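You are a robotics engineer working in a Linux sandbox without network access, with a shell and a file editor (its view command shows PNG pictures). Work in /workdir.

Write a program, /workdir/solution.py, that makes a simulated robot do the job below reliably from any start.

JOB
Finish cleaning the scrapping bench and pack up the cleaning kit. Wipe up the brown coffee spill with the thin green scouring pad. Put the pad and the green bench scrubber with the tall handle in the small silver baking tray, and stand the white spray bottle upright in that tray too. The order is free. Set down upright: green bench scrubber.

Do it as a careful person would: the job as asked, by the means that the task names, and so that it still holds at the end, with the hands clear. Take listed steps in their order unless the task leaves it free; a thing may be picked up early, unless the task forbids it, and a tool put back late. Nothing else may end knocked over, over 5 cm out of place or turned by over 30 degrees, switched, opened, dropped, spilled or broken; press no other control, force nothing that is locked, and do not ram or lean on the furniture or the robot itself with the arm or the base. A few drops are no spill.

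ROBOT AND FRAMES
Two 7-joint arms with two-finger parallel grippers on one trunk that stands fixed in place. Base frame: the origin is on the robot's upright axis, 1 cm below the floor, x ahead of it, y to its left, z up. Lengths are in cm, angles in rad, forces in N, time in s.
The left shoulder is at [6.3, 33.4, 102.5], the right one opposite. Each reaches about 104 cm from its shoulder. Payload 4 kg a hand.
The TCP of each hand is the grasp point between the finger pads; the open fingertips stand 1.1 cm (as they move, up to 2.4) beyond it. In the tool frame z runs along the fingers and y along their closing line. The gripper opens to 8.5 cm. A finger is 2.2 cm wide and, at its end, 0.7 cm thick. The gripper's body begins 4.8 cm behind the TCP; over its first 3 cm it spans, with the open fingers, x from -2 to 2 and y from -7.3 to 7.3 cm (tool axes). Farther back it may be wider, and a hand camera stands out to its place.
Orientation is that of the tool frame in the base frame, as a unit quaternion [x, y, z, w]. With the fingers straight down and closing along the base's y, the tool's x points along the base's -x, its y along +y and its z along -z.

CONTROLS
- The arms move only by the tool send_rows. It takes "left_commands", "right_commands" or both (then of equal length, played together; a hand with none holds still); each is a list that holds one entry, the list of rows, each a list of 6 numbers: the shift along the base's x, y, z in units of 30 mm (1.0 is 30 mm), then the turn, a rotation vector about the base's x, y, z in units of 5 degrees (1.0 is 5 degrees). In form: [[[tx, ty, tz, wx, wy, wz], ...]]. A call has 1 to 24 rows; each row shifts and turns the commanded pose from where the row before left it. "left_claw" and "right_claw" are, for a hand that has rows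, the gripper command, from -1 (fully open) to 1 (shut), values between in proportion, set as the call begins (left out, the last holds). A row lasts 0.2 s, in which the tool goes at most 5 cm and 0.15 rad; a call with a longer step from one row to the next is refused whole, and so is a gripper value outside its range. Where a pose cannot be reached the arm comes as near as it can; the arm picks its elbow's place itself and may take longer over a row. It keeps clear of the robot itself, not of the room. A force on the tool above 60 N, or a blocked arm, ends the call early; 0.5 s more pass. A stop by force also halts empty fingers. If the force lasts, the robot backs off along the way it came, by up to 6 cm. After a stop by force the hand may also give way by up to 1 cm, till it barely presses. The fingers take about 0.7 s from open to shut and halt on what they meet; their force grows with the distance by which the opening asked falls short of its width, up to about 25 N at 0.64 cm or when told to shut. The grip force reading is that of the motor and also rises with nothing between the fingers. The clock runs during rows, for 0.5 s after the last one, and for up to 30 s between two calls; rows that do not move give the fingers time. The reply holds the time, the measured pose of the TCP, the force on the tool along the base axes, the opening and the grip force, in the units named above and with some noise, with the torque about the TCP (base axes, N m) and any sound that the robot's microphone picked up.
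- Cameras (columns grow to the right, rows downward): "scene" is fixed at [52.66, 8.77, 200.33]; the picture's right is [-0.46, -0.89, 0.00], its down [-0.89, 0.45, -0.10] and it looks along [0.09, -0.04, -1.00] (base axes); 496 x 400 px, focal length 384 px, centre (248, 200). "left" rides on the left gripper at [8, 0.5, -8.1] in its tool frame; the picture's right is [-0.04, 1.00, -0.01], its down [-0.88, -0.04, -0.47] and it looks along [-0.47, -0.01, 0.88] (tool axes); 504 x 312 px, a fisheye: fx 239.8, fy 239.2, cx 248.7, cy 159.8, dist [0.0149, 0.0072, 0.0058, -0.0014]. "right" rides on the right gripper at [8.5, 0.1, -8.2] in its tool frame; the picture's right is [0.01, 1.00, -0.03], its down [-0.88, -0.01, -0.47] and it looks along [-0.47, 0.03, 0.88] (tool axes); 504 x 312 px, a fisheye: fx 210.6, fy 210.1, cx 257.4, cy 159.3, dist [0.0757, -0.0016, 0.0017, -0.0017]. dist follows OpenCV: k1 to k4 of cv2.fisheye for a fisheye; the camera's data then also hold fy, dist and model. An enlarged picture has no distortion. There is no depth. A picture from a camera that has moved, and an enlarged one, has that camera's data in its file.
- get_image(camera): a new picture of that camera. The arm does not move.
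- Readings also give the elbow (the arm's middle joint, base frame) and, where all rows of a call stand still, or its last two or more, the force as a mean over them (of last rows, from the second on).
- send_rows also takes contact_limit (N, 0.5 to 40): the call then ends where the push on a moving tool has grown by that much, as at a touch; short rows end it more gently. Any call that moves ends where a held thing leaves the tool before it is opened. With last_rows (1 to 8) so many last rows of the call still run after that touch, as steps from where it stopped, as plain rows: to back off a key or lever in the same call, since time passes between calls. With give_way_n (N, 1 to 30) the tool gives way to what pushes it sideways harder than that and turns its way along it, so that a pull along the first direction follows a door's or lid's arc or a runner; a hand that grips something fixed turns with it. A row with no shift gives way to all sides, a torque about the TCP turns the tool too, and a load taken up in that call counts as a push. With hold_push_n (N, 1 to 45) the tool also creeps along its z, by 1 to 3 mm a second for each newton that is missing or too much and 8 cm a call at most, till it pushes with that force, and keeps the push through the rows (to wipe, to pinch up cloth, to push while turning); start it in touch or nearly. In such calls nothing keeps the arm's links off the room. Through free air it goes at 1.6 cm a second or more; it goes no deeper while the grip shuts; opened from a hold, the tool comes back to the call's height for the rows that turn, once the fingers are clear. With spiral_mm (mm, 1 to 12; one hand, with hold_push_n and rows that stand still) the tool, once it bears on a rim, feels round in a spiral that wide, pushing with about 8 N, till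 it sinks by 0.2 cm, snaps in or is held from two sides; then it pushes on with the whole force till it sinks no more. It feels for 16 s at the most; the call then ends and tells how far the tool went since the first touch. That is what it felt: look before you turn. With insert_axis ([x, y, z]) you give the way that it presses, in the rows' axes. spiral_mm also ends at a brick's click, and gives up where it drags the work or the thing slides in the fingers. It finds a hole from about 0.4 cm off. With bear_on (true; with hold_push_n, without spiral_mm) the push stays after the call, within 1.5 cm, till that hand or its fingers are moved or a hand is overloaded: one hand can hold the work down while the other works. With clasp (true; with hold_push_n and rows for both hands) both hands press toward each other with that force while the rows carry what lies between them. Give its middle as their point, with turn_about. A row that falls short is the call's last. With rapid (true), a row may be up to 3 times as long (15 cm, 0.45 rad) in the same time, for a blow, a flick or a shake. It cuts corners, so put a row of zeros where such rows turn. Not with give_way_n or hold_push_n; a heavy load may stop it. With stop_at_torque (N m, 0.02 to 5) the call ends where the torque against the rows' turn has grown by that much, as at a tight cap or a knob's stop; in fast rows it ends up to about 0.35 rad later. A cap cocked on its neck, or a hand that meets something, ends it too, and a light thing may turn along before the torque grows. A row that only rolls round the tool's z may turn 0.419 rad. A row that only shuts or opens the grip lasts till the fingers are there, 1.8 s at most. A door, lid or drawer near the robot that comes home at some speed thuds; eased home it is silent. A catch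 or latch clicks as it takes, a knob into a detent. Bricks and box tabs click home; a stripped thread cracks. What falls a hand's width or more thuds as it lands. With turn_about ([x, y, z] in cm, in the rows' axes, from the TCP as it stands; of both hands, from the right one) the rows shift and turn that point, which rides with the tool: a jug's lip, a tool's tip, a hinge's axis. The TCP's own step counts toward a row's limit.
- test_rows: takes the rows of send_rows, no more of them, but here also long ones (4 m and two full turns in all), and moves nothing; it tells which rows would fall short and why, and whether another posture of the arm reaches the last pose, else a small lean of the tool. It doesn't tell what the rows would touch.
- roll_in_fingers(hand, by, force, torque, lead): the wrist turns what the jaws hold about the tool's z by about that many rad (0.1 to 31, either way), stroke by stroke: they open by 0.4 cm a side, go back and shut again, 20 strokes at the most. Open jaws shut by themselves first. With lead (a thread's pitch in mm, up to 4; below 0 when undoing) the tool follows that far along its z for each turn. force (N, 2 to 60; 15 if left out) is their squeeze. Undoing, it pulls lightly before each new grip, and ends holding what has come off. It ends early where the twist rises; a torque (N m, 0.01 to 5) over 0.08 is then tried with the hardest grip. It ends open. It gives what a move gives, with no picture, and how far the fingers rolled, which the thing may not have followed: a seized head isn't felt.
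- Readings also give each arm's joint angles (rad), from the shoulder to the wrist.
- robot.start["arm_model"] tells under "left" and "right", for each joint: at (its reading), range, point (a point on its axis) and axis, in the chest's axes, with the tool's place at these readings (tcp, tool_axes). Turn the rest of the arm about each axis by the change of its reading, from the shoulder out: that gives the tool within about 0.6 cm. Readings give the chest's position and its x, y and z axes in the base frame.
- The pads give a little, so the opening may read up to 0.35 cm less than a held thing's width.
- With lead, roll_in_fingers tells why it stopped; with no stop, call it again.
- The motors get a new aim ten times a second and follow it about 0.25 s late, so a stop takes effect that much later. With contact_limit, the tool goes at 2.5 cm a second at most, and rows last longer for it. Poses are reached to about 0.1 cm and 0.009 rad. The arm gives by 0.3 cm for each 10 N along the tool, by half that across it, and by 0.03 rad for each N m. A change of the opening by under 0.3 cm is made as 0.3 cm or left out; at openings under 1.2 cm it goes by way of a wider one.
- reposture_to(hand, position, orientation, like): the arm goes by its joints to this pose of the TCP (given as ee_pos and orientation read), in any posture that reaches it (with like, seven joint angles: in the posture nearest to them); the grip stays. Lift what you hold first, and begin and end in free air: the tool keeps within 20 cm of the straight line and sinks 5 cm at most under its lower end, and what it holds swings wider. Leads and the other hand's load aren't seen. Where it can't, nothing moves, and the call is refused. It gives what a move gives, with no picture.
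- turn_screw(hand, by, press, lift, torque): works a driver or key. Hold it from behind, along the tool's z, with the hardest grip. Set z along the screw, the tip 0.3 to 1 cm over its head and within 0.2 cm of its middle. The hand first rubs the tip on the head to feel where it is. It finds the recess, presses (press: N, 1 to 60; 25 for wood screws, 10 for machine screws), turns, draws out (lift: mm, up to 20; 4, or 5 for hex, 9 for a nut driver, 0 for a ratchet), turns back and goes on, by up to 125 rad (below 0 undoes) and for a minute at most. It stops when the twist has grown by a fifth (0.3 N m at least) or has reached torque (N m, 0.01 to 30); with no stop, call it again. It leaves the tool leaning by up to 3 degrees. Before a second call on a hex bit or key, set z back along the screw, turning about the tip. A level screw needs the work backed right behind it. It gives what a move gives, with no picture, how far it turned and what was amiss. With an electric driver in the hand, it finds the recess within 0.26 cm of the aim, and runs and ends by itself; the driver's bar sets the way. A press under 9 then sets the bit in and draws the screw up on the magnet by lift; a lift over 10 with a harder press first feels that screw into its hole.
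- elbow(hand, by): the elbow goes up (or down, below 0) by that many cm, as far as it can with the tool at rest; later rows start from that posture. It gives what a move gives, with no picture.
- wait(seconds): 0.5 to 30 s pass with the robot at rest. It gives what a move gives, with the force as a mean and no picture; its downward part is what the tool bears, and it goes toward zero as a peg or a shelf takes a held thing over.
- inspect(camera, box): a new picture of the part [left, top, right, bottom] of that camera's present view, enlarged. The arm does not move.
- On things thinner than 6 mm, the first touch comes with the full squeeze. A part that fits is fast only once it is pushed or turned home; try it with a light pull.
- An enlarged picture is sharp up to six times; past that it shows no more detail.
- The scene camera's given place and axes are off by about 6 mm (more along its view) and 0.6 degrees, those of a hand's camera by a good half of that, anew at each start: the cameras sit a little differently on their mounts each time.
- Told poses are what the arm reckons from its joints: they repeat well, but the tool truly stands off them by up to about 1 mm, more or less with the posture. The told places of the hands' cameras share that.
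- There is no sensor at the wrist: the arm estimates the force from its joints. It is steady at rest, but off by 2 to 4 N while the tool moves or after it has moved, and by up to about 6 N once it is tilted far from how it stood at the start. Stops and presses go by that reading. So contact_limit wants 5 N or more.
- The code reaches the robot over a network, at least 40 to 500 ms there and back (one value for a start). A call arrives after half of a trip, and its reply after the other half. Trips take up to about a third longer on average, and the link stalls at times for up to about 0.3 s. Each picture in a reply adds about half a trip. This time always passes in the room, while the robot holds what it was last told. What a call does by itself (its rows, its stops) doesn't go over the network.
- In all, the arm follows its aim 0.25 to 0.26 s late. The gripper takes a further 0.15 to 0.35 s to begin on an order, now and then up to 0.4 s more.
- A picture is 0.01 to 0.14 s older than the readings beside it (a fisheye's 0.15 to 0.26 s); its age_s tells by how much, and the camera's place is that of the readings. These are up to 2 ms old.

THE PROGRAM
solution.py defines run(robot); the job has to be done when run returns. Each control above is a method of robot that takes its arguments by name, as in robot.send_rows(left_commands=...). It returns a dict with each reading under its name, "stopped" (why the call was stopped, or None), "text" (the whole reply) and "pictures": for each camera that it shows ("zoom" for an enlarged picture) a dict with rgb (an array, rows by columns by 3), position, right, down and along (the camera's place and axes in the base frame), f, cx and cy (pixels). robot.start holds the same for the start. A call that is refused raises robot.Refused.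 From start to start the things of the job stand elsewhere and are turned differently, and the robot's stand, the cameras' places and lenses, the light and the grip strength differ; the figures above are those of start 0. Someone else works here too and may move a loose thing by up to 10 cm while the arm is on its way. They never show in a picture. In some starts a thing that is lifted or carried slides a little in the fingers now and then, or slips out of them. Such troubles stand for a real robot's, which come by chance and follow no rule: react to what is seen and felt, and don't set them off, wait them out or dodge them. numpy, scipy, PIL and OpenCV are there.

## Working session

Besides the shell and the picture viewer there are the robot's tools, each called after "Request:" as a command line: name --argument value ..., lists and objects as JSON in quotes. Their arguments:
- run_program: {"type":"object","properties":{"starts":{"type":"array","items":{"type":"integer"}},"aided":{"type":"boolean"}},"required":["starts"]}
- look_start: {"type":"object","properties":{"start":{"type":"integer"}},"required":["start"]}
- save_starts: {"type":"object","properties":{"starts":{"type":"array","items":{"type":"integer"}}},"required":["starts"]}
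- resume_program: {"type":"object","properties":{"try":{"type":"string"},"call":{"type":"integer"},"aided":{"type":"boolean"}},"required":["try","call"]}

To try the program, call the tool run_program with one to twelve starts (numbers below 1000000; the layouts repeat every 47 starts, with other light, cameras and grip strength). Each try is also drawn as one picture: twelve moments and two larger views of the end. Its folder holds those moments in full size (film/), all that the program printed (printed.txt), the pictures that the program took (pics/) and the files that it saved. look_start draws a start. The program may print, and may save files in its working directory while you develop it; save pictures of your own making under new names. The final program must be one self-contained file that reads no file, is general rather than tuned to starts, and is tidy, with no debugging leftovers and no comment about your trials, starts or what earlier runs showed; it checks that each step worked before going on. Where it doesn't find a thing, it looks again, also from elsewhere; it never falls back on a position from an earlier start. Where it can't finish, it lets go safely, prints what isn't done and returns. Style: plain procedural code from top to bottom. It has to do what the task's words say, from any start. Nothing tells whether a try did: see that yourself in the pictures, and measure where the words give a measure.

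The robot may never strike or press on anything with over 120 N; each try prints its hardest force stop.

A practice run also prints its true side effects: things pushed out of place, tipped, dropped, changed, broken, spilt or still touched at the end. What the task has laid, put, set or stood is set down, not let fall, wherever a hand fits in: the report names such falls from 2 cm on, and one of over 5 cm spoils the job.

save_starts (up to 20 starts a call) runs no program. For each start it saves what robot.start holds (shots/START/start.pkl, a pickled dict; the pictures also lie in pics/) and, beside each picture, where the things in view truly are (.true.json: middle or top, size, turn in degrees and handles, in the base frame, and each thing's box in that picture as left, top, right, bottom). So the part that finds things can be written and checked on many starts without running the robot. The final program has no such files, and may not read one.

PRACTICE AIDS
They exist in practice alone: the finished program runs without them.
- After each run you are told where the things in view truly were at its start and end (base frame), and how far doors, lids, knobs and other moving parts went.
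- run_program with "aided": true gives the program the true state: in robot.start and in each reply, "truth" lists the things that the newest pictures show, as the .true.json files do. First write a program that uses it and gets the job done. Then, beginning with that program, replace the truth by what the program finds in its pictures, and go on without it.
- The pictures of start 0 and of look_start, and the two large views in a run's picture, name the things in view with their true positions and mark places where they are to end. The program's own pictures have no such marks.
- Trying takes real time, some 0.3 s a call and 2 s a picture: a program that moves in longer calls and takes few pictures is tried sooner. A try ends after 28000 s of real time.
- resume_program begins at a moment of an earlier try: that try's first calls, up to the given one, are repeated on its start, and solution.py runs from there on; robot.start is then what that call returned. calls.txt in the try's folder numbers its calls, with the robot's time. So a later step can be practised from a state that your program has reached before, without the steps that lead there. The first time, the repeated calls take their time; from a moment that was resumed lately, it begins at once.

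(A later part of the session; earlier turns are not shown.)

```bash
cd /workdir/dev && cat src/57_lines.py src/58_look.py src/60_places.py
```

```text
# ---------------------------------------------------------------- finding the bench, the tray and the spill

def grain(world, views, height):
    """How clearly an edge runs through each grid cell: a complex number with twice the bearing of its normal."""
    total = 0
    for view in views:
        light = from_above(world, view, cv2.GaussianBlur(view["maps"]["light"], (0, 0), 1.0), height)
        slope = np.nan_to_num(cv2.Scharr(light, -1, 0, 1) + 1j * cv2.Scharr(light, -1, 1, 0)) / 32
        total = total + slope ** 2 / (np.abs(slope) ** 2 + 0.015 ** 2)
    return ndimage.gaussian_filter(total, 0.7)


def onto_contrast(world, views, spot, pairs, yaw_limit):
    """The pose near a spot at which, of pairs of points in its frame, the first are most clearly the brighter.

    The first half of the pairs fixes the shift along its x, the second half that along its y.
    """
    shifts, yaws = np.arange(-1.4, 1.41, 0.1), spot[2] + np.linspace(-yaw_limit, yaw_limit, 15)
    turned = on_bench(world, np.column_stack(combinations(spot[0], spot[1], yaws)))
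    points = placed((turned[:, None] @ frame(shifts[:, None] * (1, 1, 0)))[:, :, None], pairs)
    light = np.array([sample(view, eye_of(view, world["setup"]), view["maps"]["light"], points) for view in views])
    contrast = np.nan_to_num(np.tanh(10 * (light[..., 0, :] - light[..., 1, :]))).clip(0).sum(0)
    halves = contrast.reshape(len(yaws), len(shifts), 2, -1).sum(-1)
    best = halves.max(1).sum(1).argmax()
    return turned[best] @ frame([*shifts[halves[best].argmax(0)], 0])


def find_edge(world, views):
    """The bench's frame: on the clearest straight edge between the robot and the things."""
    things = np.array([world["poses"][name][:3, 3] * (1, 1, 0) for name in PARTS if name in world["poses"]])
    yaw, back = combinations(np.arange(-90.0, 91.0), np.arange(10.0, 56.0, 0.5))
    spots = things.mean(0) - back[:, None] * heading(yaw) + yaw[:, None] * UP
    depths = ((things[:, None] - spots) * heading(yaw)).sum(-1)
    spots = spots[(depths.min(0) > 0) & (depths.max(0) < 62) & ((spots * heading(yaw)).sum(-1) > 20)]
    sideways = np.arange(-60.0, 61.0, 2.0)
    cells = placed(on_bench(world, spots), np.column_stack(combinations(0.0, sideways, 0.0))) - GRID[0, 0]
    edges = ndimage.map_coordinates(grain(world, views, 0.0), np.moveaxis(cells[..., :2], -1, 0), order=1)
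    best = np.argmax((edges.mean(1) * np.exp(-2j * np.radians(spots[:, 2]))).real)
    pairs = [np.column_stack(combinations(np.tile(across, 2), sideways, 0.2)) for across in EDGE_CONTRASTS.T]
    return onto_contrast(world, views, spots[best], pairs, 1.5)


def find_tray(world, views):
    """The pose of the rectangle of the tray's size whose four sides show best, or None."""
    side = np.linspace(-0.9, 0.9, 16)
    sides = np.array([np.column_stack(combinations(*ends, 1.0))
                      for ends in ((-1, side), (1, side), (side, -1), (side, 1))])
    edges, yaws, scores = grain(world, views, 1.3), np.arange(0, 180, 4), []
    for yaw in yaws:
        across = (edges * np.exp(-2j * np.radians(yaw))).real.astype(np.float32)
        shown = [gathered([sign * across] * len(side), points * TRAY_CONTRASTS[0, 0] @ turn("z", yaw).T)
                 for sign, points in zip((1, 1, -1, -1), sides)]
        scores.append(np.prod(np.clip(shown, 0.02, None), axis=0) ** 0.25)
    spots, clarity = best_spots(world, np.array(scores), yaws, 2)
    if clarity[0] < max(0.8, 1.15 * clarity[1]):
        return None
    pairs = (sides.reshape(-1, 1, 1, 3) * TRAY_CONTRASTS).reshape(-1, 2, 3).swapaxes(0, 1)
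    return onto_contrast(world, views, spots[0], pairs, 3.5)


def brownness(world, views, cells):
    """How brown each cell of the bench is in the views that show it, and whether any does."""
    points = cells + world["setup"][18] * UP
    total, count = np.zeros((2, len(cells)))
    for view in views:
        eye = eye_of(view, world["setup"])
        brown = sample(view, eye, view["maps"]["brown"], points)
        shown = ~np.isnan(brown) & ~hidden(world, eye, points, world["poses"])
        total, count = total + np.where(shown, brown, 0), count + shown
    return total / np.maximum(count, 1), count > 0


def find_spill(world, views):
    """The grid cells of the largest brown patch on the bench, or None."""
    top = np.abs(placed(np.linalg.inv(world["poses"]["bench"]), GRID)[..., 0] - 29) < 27
    brown = np.zeros(top.shape)
    brown[top] = brownness(world, views, GRID[top])[0]
    patches, count = ndimage.label(brown > 0.35)
    amounts = ndimage.sum(brown > 0.6, patches, np.arange(count + 1))
    return GRID[patches == amounts.argmax()] if amounts.max() > 5 else None


# ---------------------------------------------------------------- looking

def locate(world, name, views):
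    """Find a thing in the views and note its pose; tells whether it was found."""
    if name == "tray":
        pose = find_tray(world, views)
        if pose is not None:
            world["poses"]["tray"] = pose
        return pose is not None
    guesses = list(likely_poses(world, name, views))
    if name in world["poses"]:
        guesses.append(on_bench(world, spot_of(world["poses"][name])))
    found = max((fit(world, name, pose, views, TRAY_FLOOR * over_tray(world, pose)) for pose in guesses),
                key=lambda fitted: fitted["evidence"])
    leaning = fit(world, name, found["pose"], views, None)
    if lean(leaning["pose"]) > 3.5 and leaning["match"] > found["match"] + 0.05:
        found = leaning
    if found["match"] > 0.45:
        world["setup"], world["doubt"] = found["setup"], found["doubt"] + np.diag(SETUP_DRIFT ** 2)
    if found["match"] > 0.33:
        world["poses"][name] = found["pose"]
    return found["match"] > 0.33


def locate_load(world, views):
    """See how the held thing sits in the fingers."""
    load = world["load"]
    tool = tool_now(world, load["hand"])
    held = tool @ np.linalg.inv(load["grip"])
    slides = [frame(), frame((0, 0, 2.5)), frame((-2.5, 0, 0))] + [frame(rotation=turn("y", by)) for by in (-15, 15)]
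    found = max((fit(world, load["name"], tool @ slide @ np.linalg.inv(load["grip"]), views, None) for slide in slides),
                key=lambda fitted: fitted["evidence"])
    world["poses"][load["name"]] = held = found["pose"] if found["match"] > 0.3 else held
    load["grip"] = np.linalg.inv(held) @ tool
    return found["match"] > 0.3


def look(robot, world, needed, also=(), cameras=CAMERAS):
    """Find the needed thing anew, and the others as far as they show."""
    views = take_views(robot, world, cameras)
    found = locate_load(world, views) if world["load"].get("name") == needed else locate(world, needed, views)
    for name in also:
        if name != needed:
            locate(world, name, views)
    require(found, f"the {needed} is out of sight")


def survey(robot, world):
    """With the arms out of the way, find everything anew; from other lookouts where something is missing."""
    for side in (None, 40, 0, 110):
        stand_back(robot, world, side)
        views = take_views(robot, world)
        missing = [name for name in PARTS if not locate(world, name, views)]
        if len(missing) < len(PARTS):
            world["poses"]["bench"] = find_edge(world, views)
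            missing += [] if locate(world, "tray", views) else ["tray"]
            if world["spill"] is None:
                world["spill"] = find_spill(world, views)
            else:
                brown, shown = brownness(world, views, world["spill"])
                world["spill"] = world["spill"][(brown > 0.12) | ~shown]
            missing += ["spill"] if world["spill"] is None else []
        if not missing:
            break
    if side is not None:
        stand_back(robot, world, LOOKOUT_SIDE)
    return missing


# ---------------------------------------------------------------- where things can stand

def extent(name, spots, direction):
    """How far a foot reaches from its middle along a bearing."""
    return (np.abs(heading(spots[..., 2] - direction)[..., :2]) * FEET[name]).sum(-1)


def foot_gap(name, spots, other, other_spots):
    directions = [owner[..., 2] + by for owner in (spots, other_spots) for by in (0, 90)]
    return np.max([np.abs(((spots - other_spots) * heading(direction)).sum(-1)) - extent(name, spots, direction)
                   - extent(other, other_spots, direction) for direction in directions], axis=0)


def offsets_from(pose, spots):
    """How far the spots lie along the x and the y of a level pose."""
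    return (spots[..., :2] - pose[:2, 3]) @ pose[:2, :2]


def wall_gaps(world, name, spots):
    """The gaps between a foot in the tray and the tray's nearer end and side."""
    tray = world["poses"]["tray"]
    extents = np.stack([extent(name, spots, spot_of(tray)[2] + by) for by in (0, 90)], -1)
    return TRAY_ROOM - np.abs(offsets_from(tray, spots)) - extents


def over_tray(world, pose):
    tray = world["poses"].get("tray")
    return tray is not None and bool(np.all(np.abs(offsets_from(tray, spot_of(pose))) < TRAY_ROOM))


def packed(world, name):
    """Whether a thing stands level on the tray's floor."""
    pose = world["poses"][name]
    return lean(pose) < 3.5 and wall_gaps(world, name, spot_of(pose)).min() > -0.8


def packing_cost(world, name, spots):
    """How tight these spots in the tray are, with the best places for the things that are still to come."""
    def tightness(thing, at):
        cost = unease(wall_gaps(world, thing, at), 2.5).sum(-1)
        return cost + sum(unease(foot_gap(thing, at, other, spot_of(world["poses"][other])), 2.5) for other in there)

    there = [other for other in PARTS if other != name and over_tray(world, world["poses"][other])]
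    coming = [other for other in PARTS if other != name and other not in there]
    choices = combinations(*[np.arange(18)] * len(coming))
    layout = {name: spots[:, None], **{other: along_walls(world, other, [1.2])[choice, 0]
                                       for other, choice in zip(coming, choices)}}
    cost = sum(tightness(thing, at) for thing, at in layout.items())
    cost = cost + sum(unease(foot_gap(one, layout[one], other, layout[other]), 2.5)
                      for one in layout for other in layout if one < other)
    return 2 * cost.min(1)


def along_walls(world, name, margins):
    """Spots in the tray's corners, by its walls and in its middle, lengthwise and crosswise, at each margin."""
    tray = world["poses"]["tray"]
    end, side, crosswise, end_margin, side_margin = combinations((-1, 0, 1), (-1, 0, 1), (0, 1), margins, margins)
    x = end * (TRAY_ROOM[0] - np.take(FEET[name], crosswise) - end_margin)
    y = side * (TRAY_ROOM[1] - np.take(FEET[name], 1 - crosswise) - side_margin)
    return spot_of(tray @ frame(np.column_stack([x, y, 0 * x]), turn("z", 90 * crosswise[:, None]))).reshape(18, -1, 3)


def tray_places(world, name):
    """Poses for a thing in the tray, each either way round, and their costs."""
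    spots = along_walls(world, name, [0.5, 0.8, 1.1, 1.4, 1.8, 2.4])
    costs = packing_cost(world, name, spots.reshape(-1, 3)).reshape(spots.shape[:2])
    chosen = cheapest(costs.min(1), 12)
    spots = spots[chosen, costs.argmin(1)[chosen]]
    return on_bench(world, np.vstack([spots, spots + 180 * UP]), TRAY_FLOOR), np.tile(costs.min(1)[chosen], 2)


def on_edge_grid(world, depths, yaws, step):
    """Poses at these depths behind the bench's edge, all along the stretch of it where the work is."""
    depth, sideways, yaw = combinations(depths, np.arange(*world["stretch"], step), yaws)
    poses = world["poses"]["bench"] @ frame(np.column_stack([depth, sideways, 0 * yaw]), turn("z", yaw[:, None]))
    return on_bench(world, spot_of(poses))


def bench_places(world, name):
    """Free poses on the bench, off the pad's way and handy for both arms, and their costs."""
    poses = on_edge_grid(world, np.arange(13, 50, 6), np.arange(0, 360, 30), 6)
    spots = spot_of(poses)
    costs = sum(unease(foot_gap(name, spots, other, spot_of(world["poses"][other])) - 2, 12)
                for other in FEET if other != name)
    if not packed(world, "pad"):
        pad, bench = spot_of(world["poses"]["pad"]), world["poses"]["bench"]
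        via = world["spill"].mean(0) if len(world["spill"]) else pad
        way = dense([pad, via, via - offsets_from(bench, via)[0] * bench[:3, 0]], 3.0)
        costs += unease(length((spots[:, None] - way)[..., :2]).min(1) - 15, 15)
    costs += sum(((length(poses[:, :3, 3] - arm["shoulder"]) - 75) / 12) ** 2 for arm in world["arms"].values())
    costs += np.abs(wrap(spots[:, 2] - bearing(spots))) / 60 + RANDOM.uniform(0, 3, len(spots))
    chosen = cheapest(costs, 60)
    return poses[chosen], costs[chosen]
```

```bash
cd /workdir/dev && cat src/62_carry.py src/65_slide.py
```

```text
# ---------------------------------------------------------------- carrying the scrubber and the bottle

def grips_for(name):
    """Tool poses in a thing's frame from which to hold it, and their costs."""
    if name == "bottle":
        azimuth, height, pitch, costs = np.array([(angle, *hold[2:]) for hold in NECK_HOLDS
                                                  for angle in np.arange(-180, 180, 7.5)
                                                  if hold[0] <= abs(angle) <= hold[1]]).T
        return backed(frame(height[:, None] * UP, aim(azimuth, pitch)), 0.7), costs
    azimuth, pitch = combinations(np.arange(0, 360, 10), (15, 30, 45, 58))
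    fingers = aim(azimuth, pitch)[:, :, 2]
    closing = np.cross(fingers, HANDLE_AXIS)
    across = length(closing)
    closing /= across[:, None]
    grips = frame(HANDLE_HOLD, np.stack([np.cross(closing, fingers), closing, fingers], -1))
    return backed(grips, 0.4)[across > 0.5], (((pitch - 25) / 25) ** 2 + 4 * (1 - across))[across > 0.5]


def plan_way(world, hand, name, joints, grips, costs, places):
    """Of the holds that these joint angles have on a thing, the best one, with its low way to the best place."""
    poses, place_costs = places
    hold, place = combinations(np.arange(len(grips)), np.arange(len(poses)))
    starts, ends = chain(world["arms"][hand], joints)[2][hold], poses[place] @ grips[hold]
    costs = costs[hold] + place_costs[place] + np.sqrt(apart(starts, ends))
    chosen = cheapest(costs + stance(world, hand, ends, OPEN, [name])[1], 120)
    chosen = chosen[cheapest(costs[chosen] + stance(world, hand, ends[chosen], OPEN, [name])[1]
                             + stance(world, hand, backed(ends[chosen], RETREAT), OPEN, [name])[1], 24)]
    if not len(chosen):
        return None
    detour = np.repeat([0, 8, 8, 14, 14, 14, 20, 20], len(chosen))[:, None]
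    chosen = np.tile(chosen, 8)
    hold, ends, costs = hold[chosen], ends[chosen], costs[chosen]
    upright = on_bench(world, spot_of(starts[chosen] @ np.linalg.inv(grips[hold])), CARRYING_HEIGHT) @ grips[hold]
    lifted = shifted(upright, (starts[chosen] - upright)[:, :3, 3] * (1, 1, 0))
    over = shifted(ends, (lifted - ends)[:, :3, 3] * UP)
    via = shifted(between(lifted, over, 2)[:, 0], detour * heading(RANDOM.uniform(0, 360, len(chosen))))
    ways = np.concatenate([lifted[:, None], between(lifted, via, 9), between(via, over, 9)], 1)
    trail, way_costs = along(world, hand, joints[hold], ways, 3.0, [name])
    skin = placed(ways @ np.linalg.inv(grips[hold])[:, None], world["models"][name]["skin"])
    way_costs += crowding(world, hand, skin, 0.0, [name, "bench", "tray", "pad"])
    leaving = np.concatenate([ends[:, None], between(ends, backed(ends, RETREAT), 3)], 1)
    costs += way_costs.max(1) + 2 * way_costs.mean(1) + detour[:, 0] / 12
    costs += along(world, hand, trail[:, -1], leaving, OPEN, [name])[1].max(1)
    best = costs.argmin()
    plan = {"cost": costs[best], "hold": hold[best], "stops": [lifted[best], via[best], over[best]], "end": ends[best]}
    return plan if plan["cost"] < BLOCKED else None


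def plan_carry(world, name, places):
    """The hand, hold and way that bring a thing to one of the places best, or None."""
    grips, liking = grips_for(name)
    tools, plans = world["poses"][name] @ grips, []
    for hand in HANDS:
        joints, costs = stance(world, hand, backed(tools, STAND_OFF), OPEN)
        trail, entering = along(world, hand, joints, between(backed(tools, STAND_OFF), tools, 4), OPEN, [name])
        costs += liking + entering.max(1) + 3 * np.sqrt(np.abs(joints - joints_now(world, hand)).max(1))
        chosen = cheapest(costs, 50)
        if len(chosen) and len(places[0]):
            plan = plan_way(world, hand, name, trail[chosen, -1], grips[chosen], costs[chosen], places)
            if plan:
                best = chosen[plan["hold"]]
                plans.append({**plan, "hand": hand, "joints": joints[best], "grip": grips[best]})
    return min(plans, key=lambda plan: plan["cost"], default=None)


def holding(world):
    load = world["load"]
    return bool(load) and opening(world, load["hand"]) > HELD_WIDTHS[load["name"]][0]


def shut_on(robot, world, hand, name, pose):
    """Shut the jaws on a thing at this pose; tells whether they hold it."""
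    least, most = HELD_WIDTHS[name]
    if least < set_jaws(robot, world, hand, 0.0) < most:
        world["load"] = {"hand": hand, "name": name, "grip": np.linalg.inv(pose) @ tool_now(world, hand)}
    return bool(world["load"])


def touch_down(robot, world, hand, tool, force):
    """Lower the hand to about this pose, till it bears on something; gives how far above the pose that is."""
    move(robot, world, hand, shifted(tool, 1.3 * UP), step=0.7)
    for _ in range(2):
        move(robot, world, hand, shifted(tool, -1.0 * UP), step=0.25, contact_limit=force)
        above = (tool_now(world, hand) - tool)[2, 3]
        if above < 0.5:
            break
    return above


def let_go(robot, world, hand):
    """Open the jaws round a thing that stands, and draw them back."""
    world["load"] = {}
    set_jaws(robot, world, hand, min(opening(world, hand) + 2.0, OPEN))
    set_jaws(robot, world, hand, OPEN)
    move(robot, world, hand, backed(tool_now(world, hand), RETREAT), step=1.5)


def pick_up(robot, world, name, places):
    """Close in on a thing in steps, with a look after each since it may have been moved, and grip it."""
    for attempt in range(4):
        plan = plan_carry(world, name, places(world, name))
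        require(plan and attempt < 3, f"no hand can take the {name}")
        hand = plan["hand"]
        lift_fingers(robot, world)
        if opening(world, hand) < OPEN - 0.3:
            set_jaws(robot, world, hand, OPEN)
        reach_out(robot, world, hand, plan["joints"])
        look(robot, world, name, FEET)
        if apart(backed(world["poses"][name] @ plan["grip"], STAND_OFF), tool_now(world, hand)) < 2.5:
            break
    stand_off = tool_now(world, hand)
    for distance in (5.0, 0.0):
        clear = move(robot, world, hand, backed(world["poses"][name] @ plan["grip"], distance), step=1.5)
        seen = locate(world, name, take_views(robot, world, ("scene", hand)))
        if not clear or not seen or apart(backed(world["poses"][name] @ plan["grip"], distance), tool_now(world, hand)) > 2.0:
            move(robot, world, hand, stand_off)
            raise RuntimeError(f"the {name} is not where it was")
    if not shut_on(robot, world, hand, name, world["poses"][name]):
        let_go(robot, world, hand)
        raise RuntimeError(f"the jaws missed the {name}")
    move(robot, world, hand, shifted(tool_now(world, hand), CARRYING_HEIGHT * UP), step=0.7)


def set_down(robot, world, places):
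    """Carry the held thing over one of the places, see that it hangs right, and stand it there."""
    load, hand, name = world["load"], world["load"]["hand"], world["load"]["name"]
    for _ in range(7):
        require(holding(world), f"the {name} slipped out of the fingers")
        look(robot, world, name, FEET)
        plan = plan_way(world, hand, name, joints_now(world, hand)[None], load["grip"][None], np.zeros(1),
                        places(world, name))
        require(plan, f"there is no way to carry the {name}")
        if apart(plan["stops"][-1], tool_now(world, hand)) > 2.0:
            all(move(robot, world, hand, stop) for stop in plan["stops"])
            continue
        move(robot, world, hand, plan["stops"][-1], step=0.7)
        if touch_down(robot, world, hand, plan["end"], 5) < 0.7:
            world["poses"][name] = tool_now(world, hand) @ np.linalg.inv(load["grip"])
            let_go(robot, world, hand)
            return
        move(robot, world, hand, plan["stops"][-1], step=0.7)
    raise RuntimeError(f"the {name} does not come down on its place")


def carry(robot, world, name, places):
    pick_up(robot, world, name, places)
    set_down(robot, world, places)


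def pack_tall(robot, world, names):
    """Stand one of these things in the tray or, where no hold allows that, at a handier place on the bench."""
    plans = {name: plan_carry(world, name, tray_places(world, name)) for name in names}
    stuck = [name for name in names if plans[name] is None]
    if len(stuck) < len(names):
        carry(robot, world, next(name for name in names if plans[name]), tray_places)
    else:
        carry(robot, world, RANDOM.choice(stuck), bench_places)


# ---------------------------------------------------------------- sliding the pad

def dense(corners, step):
    """Evenly spaced spots along a line through the corners."""
    corners = np.array(corners)
    marks = np.append(0, np.cumsum(length(np.diff(corners, axis=0) * (1, 1, 0.1)) + 1e-6))
    spaced = np.linspace(0, marks[-1], int(marks[-1] / step) + 2)
    return np.column_stack([np.interp(spaced, marks, values) for values in corners.T])


def pad_tightness(world, spots):
    """The cost of how near the pad comes, at these spots, to other things and to the bench's edge."""
    if over_tray(world, world["poses"]["pad"]):
        cost = unease(wall_gaps(world, "pad", spots).min(-1), 1.0)
    else:
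        depth = offsets_from(world["poses"]["bench"], spots)[..., 0]
        cost = unease(depth - 1.0, 4.0) + unease(60 - depth - FEET["pad"][0], 2.0)
        cost += unease(foot_gap("pad", spots, "tray", spot_of(world["poses"]["tray"])), 5.0)
    return cost + sum(unease(foot_gap("pad", spots, name, spot_of(world["poses"][name])), 9.0) for name in TALL)


def pad_route(world, goals, costs):
    """The corners of a clear way for the pad to one of the goal spots. It turns only while it slides."""
    start = spot_of(world["poses"]["pad"])
    chosen = np.resize(cheapest(costs + length((goals - start)[:, :2]) / 5, 80), 240)
    goals = np.column_stack([goals[chosen, :2], start[2] + wrap(goals[chosen, 2] - start[2], 180), costs[chosen]])

    def costs_along(routes):
        return pad_tightness(world, np.linspace(routes[:, :-1, :3], routes[:, 1:, :3], 9, axis=2))

    def cost_of(routes):
        legs, turns = length(np.diff(routes[..., :2], axis=1)), np.abs(np.diff(routes[..., 2], axis=1))
        each = legs * (1 + costs_along(routes).mean(2)) / 5 + turns / 25 + np.maximum(turns - 3 - 2.2 * legs, 0) / 2
        return each.sum(1) + routes[:, -1, 3]

    spread = np.outer((0, 1, 1, 0), (8, 8, 20, 0))
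    routes = np.linspace(np.append(start, 0), goals, 4, axis=1)
    routes[80:] += 1.5 * spread * RANDOM.standard_normal(routes[80:].shape)
    routes, _ = improve(cost_of, routes, spread, rounds=16, keep=60)
    return routes[0, :, :3] if no_worse_between(costs_along(routes[:1]).ravel(), 12) else None


def fingers_on_pad(pad, tools, width):
    """Where the middle between the fingertips is, and how far the outer one lies inside the pad's rim."""
    tips = placed(tools, [(0, side * (width / 2 + 0.5), fingertip(width)) for side in (-1, 1)])
    tips = tips - np.sign(tools[:, None, 2, :1].round(1)) * 1.1 * tools[:, None, :3, 0]
    return tips.mean(1), (FEET["pad"] - np.abs(offsets_from(pad, tips))).min((1, 2))


def sliding_costs(world, hand, joints, tools, width, route):
    """For fingers that rest on the pad: for how many spots of its route they can stay, and at what mean cost."""
    motions = on_bench(world, route) @ np.linalg.inv(on_bench(world, route[0]))
    costs = along(world, hand, joints, motions @ tools[:, None], width, ["pad", "bench"])[1]
    middles = placed(motions, fingers_on_pad(world["poses"]["pad"], tools, width)[0]).swapaxes(0, 1)
    borne = offsets_from(world["poses"]["bench"], middles)[..., 0] > 1.3
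    usable = np.cumprod((costs < 18) & borne, axis=1)
    return usable.sum(1), (costs * usable).sum(1) / np.maximum(usable.sum(1), 1)


def plan_press(world, route):
    """The best way to put two fingertips on the pad for its route, or None."""
    pad, plans = world["poses"]["pad"], []
    places = np.array([(0, 0), (2.5, 0), (-2.5, 0), (0, 2.2), (0, -2.2)])
    azimuth, pitch, place = combinations(np.arange(0, 360, 15), (33, 40, 50, 62, 75, 90), np.arange(len(places)))
    points = placed(pad, np.column_stack([places[place], np.full(len(place), PAD_THICKNESS)]))
    for hand, width in zip(*combinations(HANDS, (8.0, 4.5))):
        tools = frame(rotation=aim(spot_of(pad)[2] + azimuth, pitch))
        tools = shifted(tools, points - fingers_on_pad(pad, tools, width)[0])
        liking = ((90 - pitch) / 35) ** 2 + 0.7 * length(places[place]) + (8 - width) * (0.3 + np.ptp(route[:, 2]) / 40)
        fitting = np.flatnonzero(fingers_on_pad(pad, tools, width)[1] > 1.6)
        joints, costs = stance(world, hand, shifted(tools[fitting], HOVER * UP), width, ["pad"])
        costs += liking[fitting] + np.abs(joints - joints_now(world, hand)).max(1)
        chosen = cheapest(costs, 100)
        if len(chosen):
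            tools = tools[fitting[chosen]]
            lasts, mean = sliding_costs(world, hand, joints[chosen], tools, width, route)
            totals = costs[chosen] + mean + 10 * (1 - lasts / len(route)) + BLOCKED * (lasts < 2)
            plans += [{"cost": totals[best], "hand": str(hand), "width": width, "joints": joints[chosen[best]],
                       "tool": tools[best], "lasts": lasts[best]} for best in cheapest(totals, 1)]
    return min(plans, key=lambda plan: plan["cost"], default=None)


def press_pad(robot, world, plan):
    """Put the fingertips on the pad; tells whether it still lay where the plan had it."""
    hand, before = plan["hand"], world["poses"]["pad"]
    lift_fingers(robot, world)
    if abs(opening(world, hand) - plan["width"]) > 0.3:
        set_jaws(robot, world, hand, plan["width"])
    reach_out(robot, world, hand, plan["joints"])
    look(robot, world, "pad", FEET)
    tool = shifted(plan["tool"], (world["poses"]["pad"] - before)[:3, 3])
    if apart(tool, plan["tool"]) > 2 or fingers_on_pad(world["poses"]["pad"], tool[None], plan["width"])[1][0] < 1:
        return False
    world["pressing"] = hand
    touch_down(robot, world, hand, tool, 6)
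    return True


def drag(robot, world, corners):
    """Slide the pad along the first stretch of a way; tells whether a hand has room for that."""
    route, hand, lasts = dense(corners, 3.0), world["pressing"], 0
    if hand:
        tools, width = tool_now(world, hand)[None], opening(world, hand)
        if fingers_on_pad(world["poses"]["pad"], tools, width)[1][0] > 1.0:
            lasts = sliding_costs(world, hand, joints_now(world, hand)[None], tools, width, route)[0][0]
    if lasts < min(len(route), 3):
        plan = plan_press(world, route)
        if plan is None or not press_pad(robot, world, plan):
            return plan is not None
        hand, lasts = plan["hand"], plan["lasts"]
    poses = on_bench(world, dense(route[:lasts], SLIDE_STEP)[:int(STROKE / SLIDE_STEP)])
    path, before = poses[1:] @ np.linalg.inv(poses[0]) @ tool_now(world, hand), world["poses"]["pad"]
    follow(robot, world, hand, path)
    world["poses"]["pad"] = expected = poses[-1] @ np.linalg.inv(poses[0]) @ before
    look(robot, world, "pad", cameras=("scene", hand))
    if length((world["poses"]["pad"] - expected)[:2, 3]) > 0.3 + 0.3 * length((expected - before)[:2, 3]):
        lift_fingers(robot, world)
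    return True


def slide_pad(robot, world, places, tolerance):
    """Slide the pad to one of the places, stroke by stroke; what stands in its way is set aside."""
    poses, costs = places(world, "pad")
    for _ in range(16):
        goals, spot = spot_of(poses), spot_of(world["poses"]["pad"])
        require(np.any(costs < BLOCKED), "there is no place to slide the pad to")
        near = (length((goals - spot)[:, :2]) < tolerance) & (np.abs(wrap(goals[:, 2] - spot[2], 180)) < 8)
        if np.any(near & (costs < costs.min() + 25)):
            return
        corners = pad_route(world, goals, costs)
        if corners is None or not drag(robot, world, corners):
            way = dense([spot, goals[costs.argmin()]] if corners is None else corners, 3.0)
            nearest = min(TALL, key=lambda name: foot_gap("pad", way, name, spot_of(world["poses"][name])).min())
            carry(robot, world, nearest, bench_places)
            poses, costs = places(world, "pad")
    raise RuntimeError("the pad does not follow the fingers")


def over_spill(world, name):
    """Poses at which the pad covers the spill, and their costs."""
    offsets = np.column_stack(combinations(np.arange(-4, 5, 2), np.arange(-4, 5, 2), np.arange(0, 180, 15)))
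    spots = (world["spill"].min(0) + world["spill"].max(0)) / 2 + offsets
    poses = on_bench(world, spots)
    bare = (np.abs(placed(np.linalg.inv(poses), world["spill"])[..., :2]) - FEET[name]).max((1, 2))
    return poses, 6 * np.maximum(bare + 1.0, 0) ** 2 + length(offsets[:, :2]) / 2 + pad_tightness(world, spots)


def wipe_spill(robot, world):
    """Rub the pad to and fro over the spill, then draw it off so that the cameras see what is left."""
    slide_pad(robot, world, over_spill, 1.3)
    middle = spot_of(world["poses"]["pad"])
    rubs = middle + np.linspace(1, 0, 9)[:, None, None] * RUBBING @ turn("z", middle[2]).T
    roomy = pad_tightness(world, rubs) < max(pad_tightness(world, middle), 5.0) + 0.1
    corners = rubs[roomy.argmax(0), np.arange(len(RUBBING))]
    for way in (corners[:3], corners[3:]):
        spot = spot_of(world["poses"]["pad"])
        way[:, 2] = spot[2] + wrap(middle[2] - spot[2], 180)
        require(drag(robot, world, np.vstack([spot, way])), "no hand has room to rub")
    slide_pad(robot, world, edge_places, 0.6)
```

```bash
cd /workdir/dev && cat src/70_pad.py src/90_run.py; cat mock.py; cat ed.py
```

```text
# ---------------------------------------------------------------- putting the pad in the tray

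def pinch_grip(roll):
    """The tool's pose in the pad's frame when the jaws hold one end of it by its faces."""
    return frame((1.0 - FEET["pad"][0], 0, PAD_THICKNESS / 2), aim(0, 0, roll))


def laying_path(roll):
    """Tool poses in the frame of the laid pad: its far edge comes down, then the lower finger lets its near edge down."""
    def sloping(slope):
        return frame((FEET["pad"][0], 0, 0), turn("y", slope)) @ frame((-FEET["pad"][0], 0, 0))

    slope = np.linspace(50, 7, 16)
    pitch, under = np.interp(slope, (7, 28), (60, 50)), np.interp(slope, (7, 50), (1.3, 3.3))
    rotation, lifted_side = aim(0, pitch, roll), aim(0, pitch)[:, :, 0]
    near_edge = placed(sloping(slope[:, None]), [(-FEET["pad"][0], 0, 0)])[:, 0]
    letting = near_edge + (under - fingertip(LAYING_WIDTH))[:, None] * rotation[:, :, 2] + LAYING_WIDTH / 2 * lifted_side
    touching, out = sloping(50) @ pinch_grip(roll), frame(letting[-1] - (1.5, 0, 0), rotation[-1])
    return np.array([shifted(touching, HOVER * UP), touching, *frame(letting, rotation), out, shifted(out, (-1, 0, 6))])


def plan_laying(world, hand, roll, places):
    """The cost, the joint angles over it and the pose of the best of the places to lay the pad at."""
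    poses, costs = places
    paths = poses[:, None] @ laying_path(roll)[[0, 1, 7, 12, 17, 18, 19]]
    joints, _ = stance(world, hand, paths[:, 0], LAYING_WIDTH, ["pad"])
    costs = costs + along(world, hand, joints, paths, LAYING_WIDTH, ["pad", "bench"])[1].max(1)
    best = np.argmin(costs + 2 * bool(world["load"]) * np.abs(joints - joints_now(world, hand)).max(1))
    return {"cost": costs[best], "joints": joints[best], "pose": poses[best]}


def plan_pinches(world, poses):
    """For each pose of the pad at the bench's edge, the best way to pinch it there."""
    places, options = tray_places(world, "pad"), []
    require(len(places[0]), "the tray has no room for the pad")
    for hand, roll in zip(*combinations(HANDS, (90, -90))):
        tools = poses @ pinch_grip(roll)
        joints, costs = stance(world, hand, backed(tools, 7.0), PINCH_WIDTH)
        paths = np.stack([tools, shifted(tools, 10 * UP)], 1)
        costs += along(world, hand, joints, paths, PINCH_WIDTH, ["pad"])[1].max(1)
        options.append((costs + plan_laying(world, hand, roll, places)["cost"], str(hand), roll, joints))
    return [min(({"cost": costs[index], "hand": hand, "roll": roll, "joints": joints[index]}
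                 for costs, hand, roll, joints in options), key=lambda plan: plan["cost"]) for index in range(len(poses))]


def edge_places(world, name):
    """Poses at which one end of the pad juts out over the bench's edge, and their costs."""
    poses = on_edge_grid(world, PAD_BEHIND_EDGE, np.arange(-30, 31, 10), 3)
    slant = wrap(spot_of(poses)[:, 2] - spot_of(world["poses"]["bench"])[2])
    costs = np.array([plan["cost"] for plan in plan_pinches(world, poses)])
    return poses, costs + (slant / 20) ** 2 + pad_tightness(world, spot_of(poses))


def pad_from_edge(world):
    """The pad's pose, taken with its x away from the bench's edge."""
    pad = world["poses"]["pad"]
    return pad @ frame(rotation=turn("z", 180 * (pad[:3, 0] @ world["poses"]["bench"][:3, 0] < 0)))


def pinch_pad(robot, world):
    """Take the pad by the end that juts out, and lift it in over the bench."""
    plan = plan_pinches(world, pad_from_edge(world)[None])[0]
    require(plan["cost"] < BLOCKED, "no hand can pinch the pad")
    hand, grip = plan["hand"], pinch_grip(plan["roll"])
    lift_fingers(robot, world)
    set_jaws(robot, world, hand, PINCH_WIDTH)
    reach_out(robot, world, hand, plan["joints"])
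    look(robot, world, "pad")
    tool = pad_from_edge(world) @ grip
    require(apart(backed(tool, 7.0), tool_now(world, hand)) < 2.5, "the pad has moved")
    move(robot, world, hand, backed(tool, 2.5), step=1.0)
    move(robot, world, hand, tool, step=0.5, contact_limit=9)
    if not shut_on(robot, world, hand, "pad", pad_from_edge(world)):
        set_jaws(robot, world, hand, PINCH_WIDTH)
        move(robot, world, hand, backed(tool, 7.0))
        raise RuntimeError("the jaws missed the pad")
    world["load"]["roll"] = plan["roll"]
    move(robot, world, hand, shifted(tool_now(world, hand), 9 * UP), step=1.0)
    move(robot, world, hand, shifted(backed(tool_now(world, hand), -4.0), UP))


def lay_pad(robot, world):
    """Lay the pinched pad down in the tray."""
    load, hand = world["load"], world["load"]["hand"]
    for attempt in range(4):
        require(holding(world), "the pad slipped out of the fingers")
        look(robot, world, "pad", FEET)
        plan = plan_laying(world, hand, load["roll"], tray_places(world, "pad"))
        require(plan["cost"] < BLOCKED, "the hand has no room to lay the pad down")
        path = plan["pose"] @ laying_path(load["roll"])
        if apart(path[0], tool_now(world, hand)) < 2.5:
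            break
        require(attempt < 3, "the pad does not come to rest over its place")
        travel(robot, world, hand, plan["joints"])
    off_grip = np.linalg.inv(pinch_grip(load["roll"])) @ load["grip"]
    move(robot, world, hand, path[0] @ off_grip, step=1.0)
    move(robot, world, hand, shifted(path[1] @ off_grip, 0.1 * UP), step=0.5, contact_limit=8)
    world["load"], world["poses"]["pad"] = {}, plan["pose"]
    follow(robot, world, hand, between(tool_now(world, hand), path[2] @ off_grip, 4), LAYING_WIDTH)
    follow(robot, world, hand, path[3:-2] @ between(off_grip, frame(), len(path) - 5))
    move(robot, world, hand, path[-2], step=0.4)
    move(robot, world, hand, path[-1], step=1.0)


def pack_pad(robot, world):
    if over_tray(world, world["poses"]["pad"]):
        slide_pad(robot, world, tray_places, 0.6)
    else:
        slide_pad(robot, world, edge_places, 0.8)
        pinch_pad(robot, world)
        lay_pad(robot, world)


# ---------------------------------------------------------------- the job

def first_world(start):
    """What is known before anything has been looked for."""
    scene = start["pictures"]["scene"]
    camera, axis = np.array(scene["position"]), np.array(scene["along"])
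    middle = camera + axis * (USUAL_BENCH_HEIGHT - camera[2]) / axis[2]
    return {"readings": start, "arms": {hand: read_arm(start, hand) for hand in HANDS},
            "lookouts": {hand: np.array(start[hand + "_joint angles"]) for hand in HANDS},
            "working": "right", "pressing": None, "load": {},
            "models": {name: build_model(parts) for name, parts in PARTS.items()},
            "greys": {}, "setup": np.append(np.zeros(18), USUAL_BENCH_HEIGHT), "doubt": np.diag(SETUP_SPREAD ** 2),
            "scene camera": camera, "middle": middle + 8 * (UP + heading(bearing(middle))),
            "poses": {"robot": frame()}, "spill": None}


def note_stretch(world):
    """Note the stretch of the bench's edge along which its top is known to be in use for this job."""
    bench = world["poses"]["bench"]
    marks = world.setdefault("marks", [spot_of(world["poses"][name]) for name in FEET]
                             + [world["spill"].mean(0) + side * bench[:3, 1] for side in (-22, 22)])
    sideways = offsets_from(bench, np.array(marks))[:, 1]
    world["stretch"] = sideways.min(), sideways.max()


def free_hands(robot, world):
    """After a trouble, put down what a hand still holds."""
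    load = world["load"]
    if not load:
        return
    hand = load["hand"]
    load["troubles"] = load.get("troubles", 0) + 1
    if holding(world) and load["troubles"] < 3:
        if load["name"] == "pad":
            lay_pad(robot, world)
        else:
            set_down(robot, world, tray_places if load["troubles"] == 1 and packed(world, "pad") else bench_places)
        return
    if holding(world):
        move(robot, world, hand, shifted(tool_now(world, hand), -30 * UP), step=0.5, contact_limit=7)
    let_go(robot, world, hand)


def left_to_do(world):
    undone = ["spill"] if len(world["spill"]) else []
    return undone + [name for name in ("pad", *TALL) if not packed(world, name)]


def run(robot):
    world = first_world(robot.start)
    undone = ["spill", "pad", *TALL]
    for attempt in range(ROUNDS):
        try:
            free_hands(robot, world)
            stand_back(robot, world, None if "bench" in world["poses"] else LOOKOUT_SIDE)
            missing = survey(robot, world)
            require(not missing, "not found: " + ", ".join(missing))
            note_stretch(world)
            undone = left_to_do(world)
            if not undone or attempt >= ROUNDS - 4:
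                break
            if "spill" in undone:
                wipe_spill(robot, world)
            elif "pad" in undone or not all(len(tray_places(world, name)[0]) for name in undone):
                pack_pad(robot, world)
            else:
                pack_tall(robot, world, undone)
        except (RuntimeError, robot.Refused) as trouble:
            print("Trouble:", trouble)
    for name in undone:
        print("Not done:", "the spill is not wiped up" if name == "spill" else f"the {name} does not stand in the tray")
    if not undone:
        print("Done: the spill is wiped up and the kit stands in the tray.")
"""Kinematic stand-in for the robot with true poses in place of the cameras."""
import sys,glob,time,pickle,traceback
open('/workdir/dev/sol.py','w').write(''.join(open(f).read() for f in sorted(glob.glob('/workdir/dev/src/*.py'))))
import sol as S, util as U, numpy as np
from sol import *
np.set_printoptions(suppress=True,precision=1,linewidth=200)
MODELS={n:build_model(p) for n,p in PARTS.items()}; S.build_model=lambda p:next(MODELS[n] for n in PARTS if PARTS[n] is p)
def layout(i):
    try: L=pickle.load(open('layouts.pkl','rb'))
    except Exception: L={}
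    if i not in L:
        s,T=U.shot(i); w=first_world(s); w['setup'][18]=z=T['tray']['foot_top_z'][0]
        for n in FEET: T[n].setdefault('foot_top_z',[z,0]); w['poses'][n]=on_bench(w,spot_of(U.truepose(T,n)))
        v=[make_view(w,c,s['pictures'][c]) for c in CAMERAS]; w['poses']['bench']=find_edge(w,v); sp=find_spill(w,v[:1])
        if sp is None or len(sp)<20: sp=find_spill(w,v)
        L[i]=(w['poses'],sp,z); pickle.dump(L,open('layouts.pkl','wb'))
    return L[i]
class Robot:
    class Refused(Exception): pass
    def __init__(s,i,jit=0):
        s.start,_=U.shot(i); s.r={k:v for k,v in s.start.items() if k!='pictures'}; s.r['stopped']=None
        P,s.spill,s.z=layout(i); s.P=dict(P); s.arms={h:read_arm(s.start,h) for h in HANDS}; s.held=None; s.log=[]; s.pics=0; s.worst={}
        if jit:
            g=np.random.default_rng(jit*100+i)
            for n in PARTS:
                for _ in range(99):
                    sp=spot_of(s.P[n])+g.uniform(3,10)*heading(g.uniform(0,360))+g.uniform(-180,180)*UP; d=offsets_from(P['bench'],sp)[0]
                    if min(foot_gap(n,sp,o,spot_of(s.P[o])) for o in FEET if o!=n)>2 and 10<d<58-extent(n,sp,spot_of(P['bench'])[2]) and length((s.spill-sp)[:,:2]).min()>10 and min(length((sp-a['shoulder'])[:2]) for a in s.arms.values())<97:
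                        s.P[n]=frame([*sp[:2],s.z],turn('z',sp[2])); break
    def put(s,h,q):
        old=frame(s.r[h+'_ee_pos'],Rotation.from_quat(s.r[h+'_orientation']).as_matrix()); T=chain(s.arms[h],q)[2]; w=min(s.r[h+'_width'],8.5)
        s.r.update({h+'_joint angles':q,h+'_ee_pos':T[:3,3],h+'_orientation':Rotation.from_matrix(T[:3,:3]).as_quat()})
        if s.held and s.held[0]==h: s.P[s.held[1]]=T@s.held[2]
        elif s.onpad(old,w) and s.onpad(T,w):
            a=spot_of(s.P['pad']); b=spot_of(T@np.linalg.inv(old)@s.P['pad']); d=b-a; d[2]=wrap(d[2]); b=a+d*(.93,.93,.75 if w>6 else .5)
            s.P['pad']=frame([*b[:2],s.P['pad'][2,3]],turn('z',b[2])); s.spill=s.spill[(np.abs(offsets_from(s.P['pad'],s.spill))>(7,4.5)).any(1)]; s.dragged=getattr(s,'dragged',0)+length(d[:2])
            g=min(foot_gap('pad',b,o,spot_of(s.P[o])) for o in FEET if o!='pad'); s.worst['slide']=min(s.worst.get('slide',9),g)
        c,r=balls(s.arms[h],q,w)
        if s.held and s.held[0]==h: k=placed(s.P[s.held[1]],MODELS[s.held[1]]['points'][::5]); c=np.vstack([c,k]); r=np.r_[r,np.zeros(len(k))]
        for n in TALL:
            if (s.held and s.held[1]==n) or length(np.cross(placed(s.P[n],[HANDLE_HOLD if n=='scrubber' else (0,0,18.3)])[0]-T[:3,3],T[:3,2]))<1.5: continue
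            l=placed(np.linalg.inv(s.P[n]),c); g=min((length(np.maximum(np.maximum(lo-l,l-hi),0))-r).min() for lo,hi in np.array(BOXES[n])); s.worst[n[:3]]=min(s.worst.get(n[:3],9),g)
    def onpad(s,T,w):
        m,ins=fingers_on_pad(s.P['pad'],T[None],w); return T[2,2]<-.4 and ins[0]>-.3 and m[0,2]<s.P['pad'][2,3]+1.0
    def send_rows(s,contact_limit=None,**kw):
        h='left' if 'left_commands' in kw else 'right'; s.r=dict(s.r,stopped=None); s.r['t']+=.7
        T=frame(s.r[h+'_ee_pos'],Rotation.from_quat(s.r[h+'_orientation']).as_matrix())
        if h+'_claw' in kw:
            w=(1-kw[h+'_claw'])*4.25; s.r['t']+=.8
            if w<.1:
                for n,p,ww in (('pad',(6.5,0,.45),.47),('pad',(-6.5,0,.45),.47),('scrubber',HANDLE_HOLD,2.2),('bottle',(0,0,18.3),3)):
                    if length(placed(s.P[n],[p])[0]-T[:3,3])<1.8: s.held=(h,n,np.linalg.inv(T)@s.P[n]); w=ww; g=np.linalg.inv(s.held[2]); s.log.append(f'{n[:3]}:{h[0]}'+('%d'%abs(bearing(g[:3,2])) if n=='bottle' else ''))
            elif s.held and s.held[0]==h:
                n=s.held[1]; s.held=None; sp=spot_of(s.P[n])
                if n=='pad': e=np.sign(-s.P[n][2,0]); sp[:2]=(placed(s.P[n],[(7.5*e,0,0)])[0]-7.5*e*heading(sp[2]))[:2]
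                s.P[n]=frame([*sp[:2],s.z+.35*over_tray({'poses':s.P},s.P[n])],turn('z',sp[2]))
            s.r[h+'_width']=w
        for row in np.array(kw[h+'_commands'][0]):
            if length(row[:3])*3>5 or np.radians(length(row[3:])*5)>.15: raise s.Refused('long row')
            T=frame(T[:3,3]+3*row[:3],Rotation.from_rotvec(np.radians(5*row[3:])).as_matrix()@T[:3,:3]); s.r['t']+=.2
            q,miss=settle(s.arms[h],np.array(s.r[h+'_joint angles']),T,3)
            if miss>.3 or (q<s.arms[h]['range'][:,0]).any() or (q>s.arms[h]['range'][:,1]).any(): s.worst['LIMIT']=0
            s.put(h,q)
            if contact_limit and row[2]<0 and (s.onpad(T,s.r[h+'_width']) if not s.held else s.held[1]!='pad' and s.P[s.held[1]][2,3]<s.z+.35): s.r['stopped']='force'; break
        return s.r
    def reposture_to(s,hand,position,orientation,like):
        s.r=dict(s.r,stopped=None); q=np.array(s.r[hand+'_joint angles']); d=np.abs(like-q).max(); s.r['t']+=.8+2.9*d
        for j in np.linspace(q,like,int(d*25)+2): s.put(hand,j)
        return s.r
def trial(i,jit=0,verbose=False):
    R=Robot(i,jit); S.RANDOM=np.random.default_rng(0); keep={k:getattr(S,k) for k in ('find_edge','find_spill','brownness')}
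    def tv(robot,world,cameras=CAMERAS): R.pics+=len(cameras); world['setup'][18]=R.z; R.w=world; return []
    def loc(w,n,v): w['poses'][n]=R.P[n]; return True
    def ll(w,v): l=w['load']; w['poses'][l['name']]=tool_now(w,l['hand'])@np.linalg.inv(l['grip']); return True
    S.take_views=tv; S.locate=loc; S.locate_load=ll; S.find_edge=lambda w,v:R.P['bench']; S.find_spill=lambda w,v:R.spill; S.close_up=lambda *a:[]
    S.brownness=lambda w,v,c:(np.array([len(R.spill) and length(R.spill-x).min()<.1 for x in c],float),np.ones(len(c),bool))
    S.print=lambda *a:(R.log.append(' '.join(map(str,a))[:4 if a[0][:4]=='Done' else 60]),verbose and traceback.print_exc())
    t=time.process_time()
    try: S.run(R)
    except Exception: traceback.print_exc()
    for k,v in keep.items(): setattr(S,k,v)
    w={'poses':R.P}; gap=min([wall_gaps(w,n,spot_of(R.P[n])).min() for n in PARTS]+[foot_gap(a,spot_of(R.P[a]),b,spot_of(R.P[b])) for a in PARTS for b in PARTS if a<b])
    print(f"{i}/{jit} t{R.r['t']:.0f} cpu{time.process_time()-t:.0f} pics{R.pics} drag{getattr(R,'dragged',0):.0f} gap{gap:.1f}",' '.join(f'{k}{v:.1f}' for k,v in R.worst.items() if v<1.2),'|',' '.join(R.log[:9]),flush=True)
    return R
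if __name__=='__main__':
    for jit in eval(sys.argv[2]) if len(sys.argv)>2 else [0]:
        for i in eval(sys.argv[1]): trial(i,jit,len(sys.argv)>3)
def sub(p,a,b):
    p='/workdir/dev/src/'+p; s=open(p).read(); assert a in s,(p,a); open(p,'w').write(s.replace(a,b))
def cut(p,a,b,new):
    p='/workdir/dev/src/'+p; s=open(p).read(); i=s.index(a); j=s.index(b,i+1) if b else len(s); open(p,'w').write(s[:i]+new+s[j:])
```

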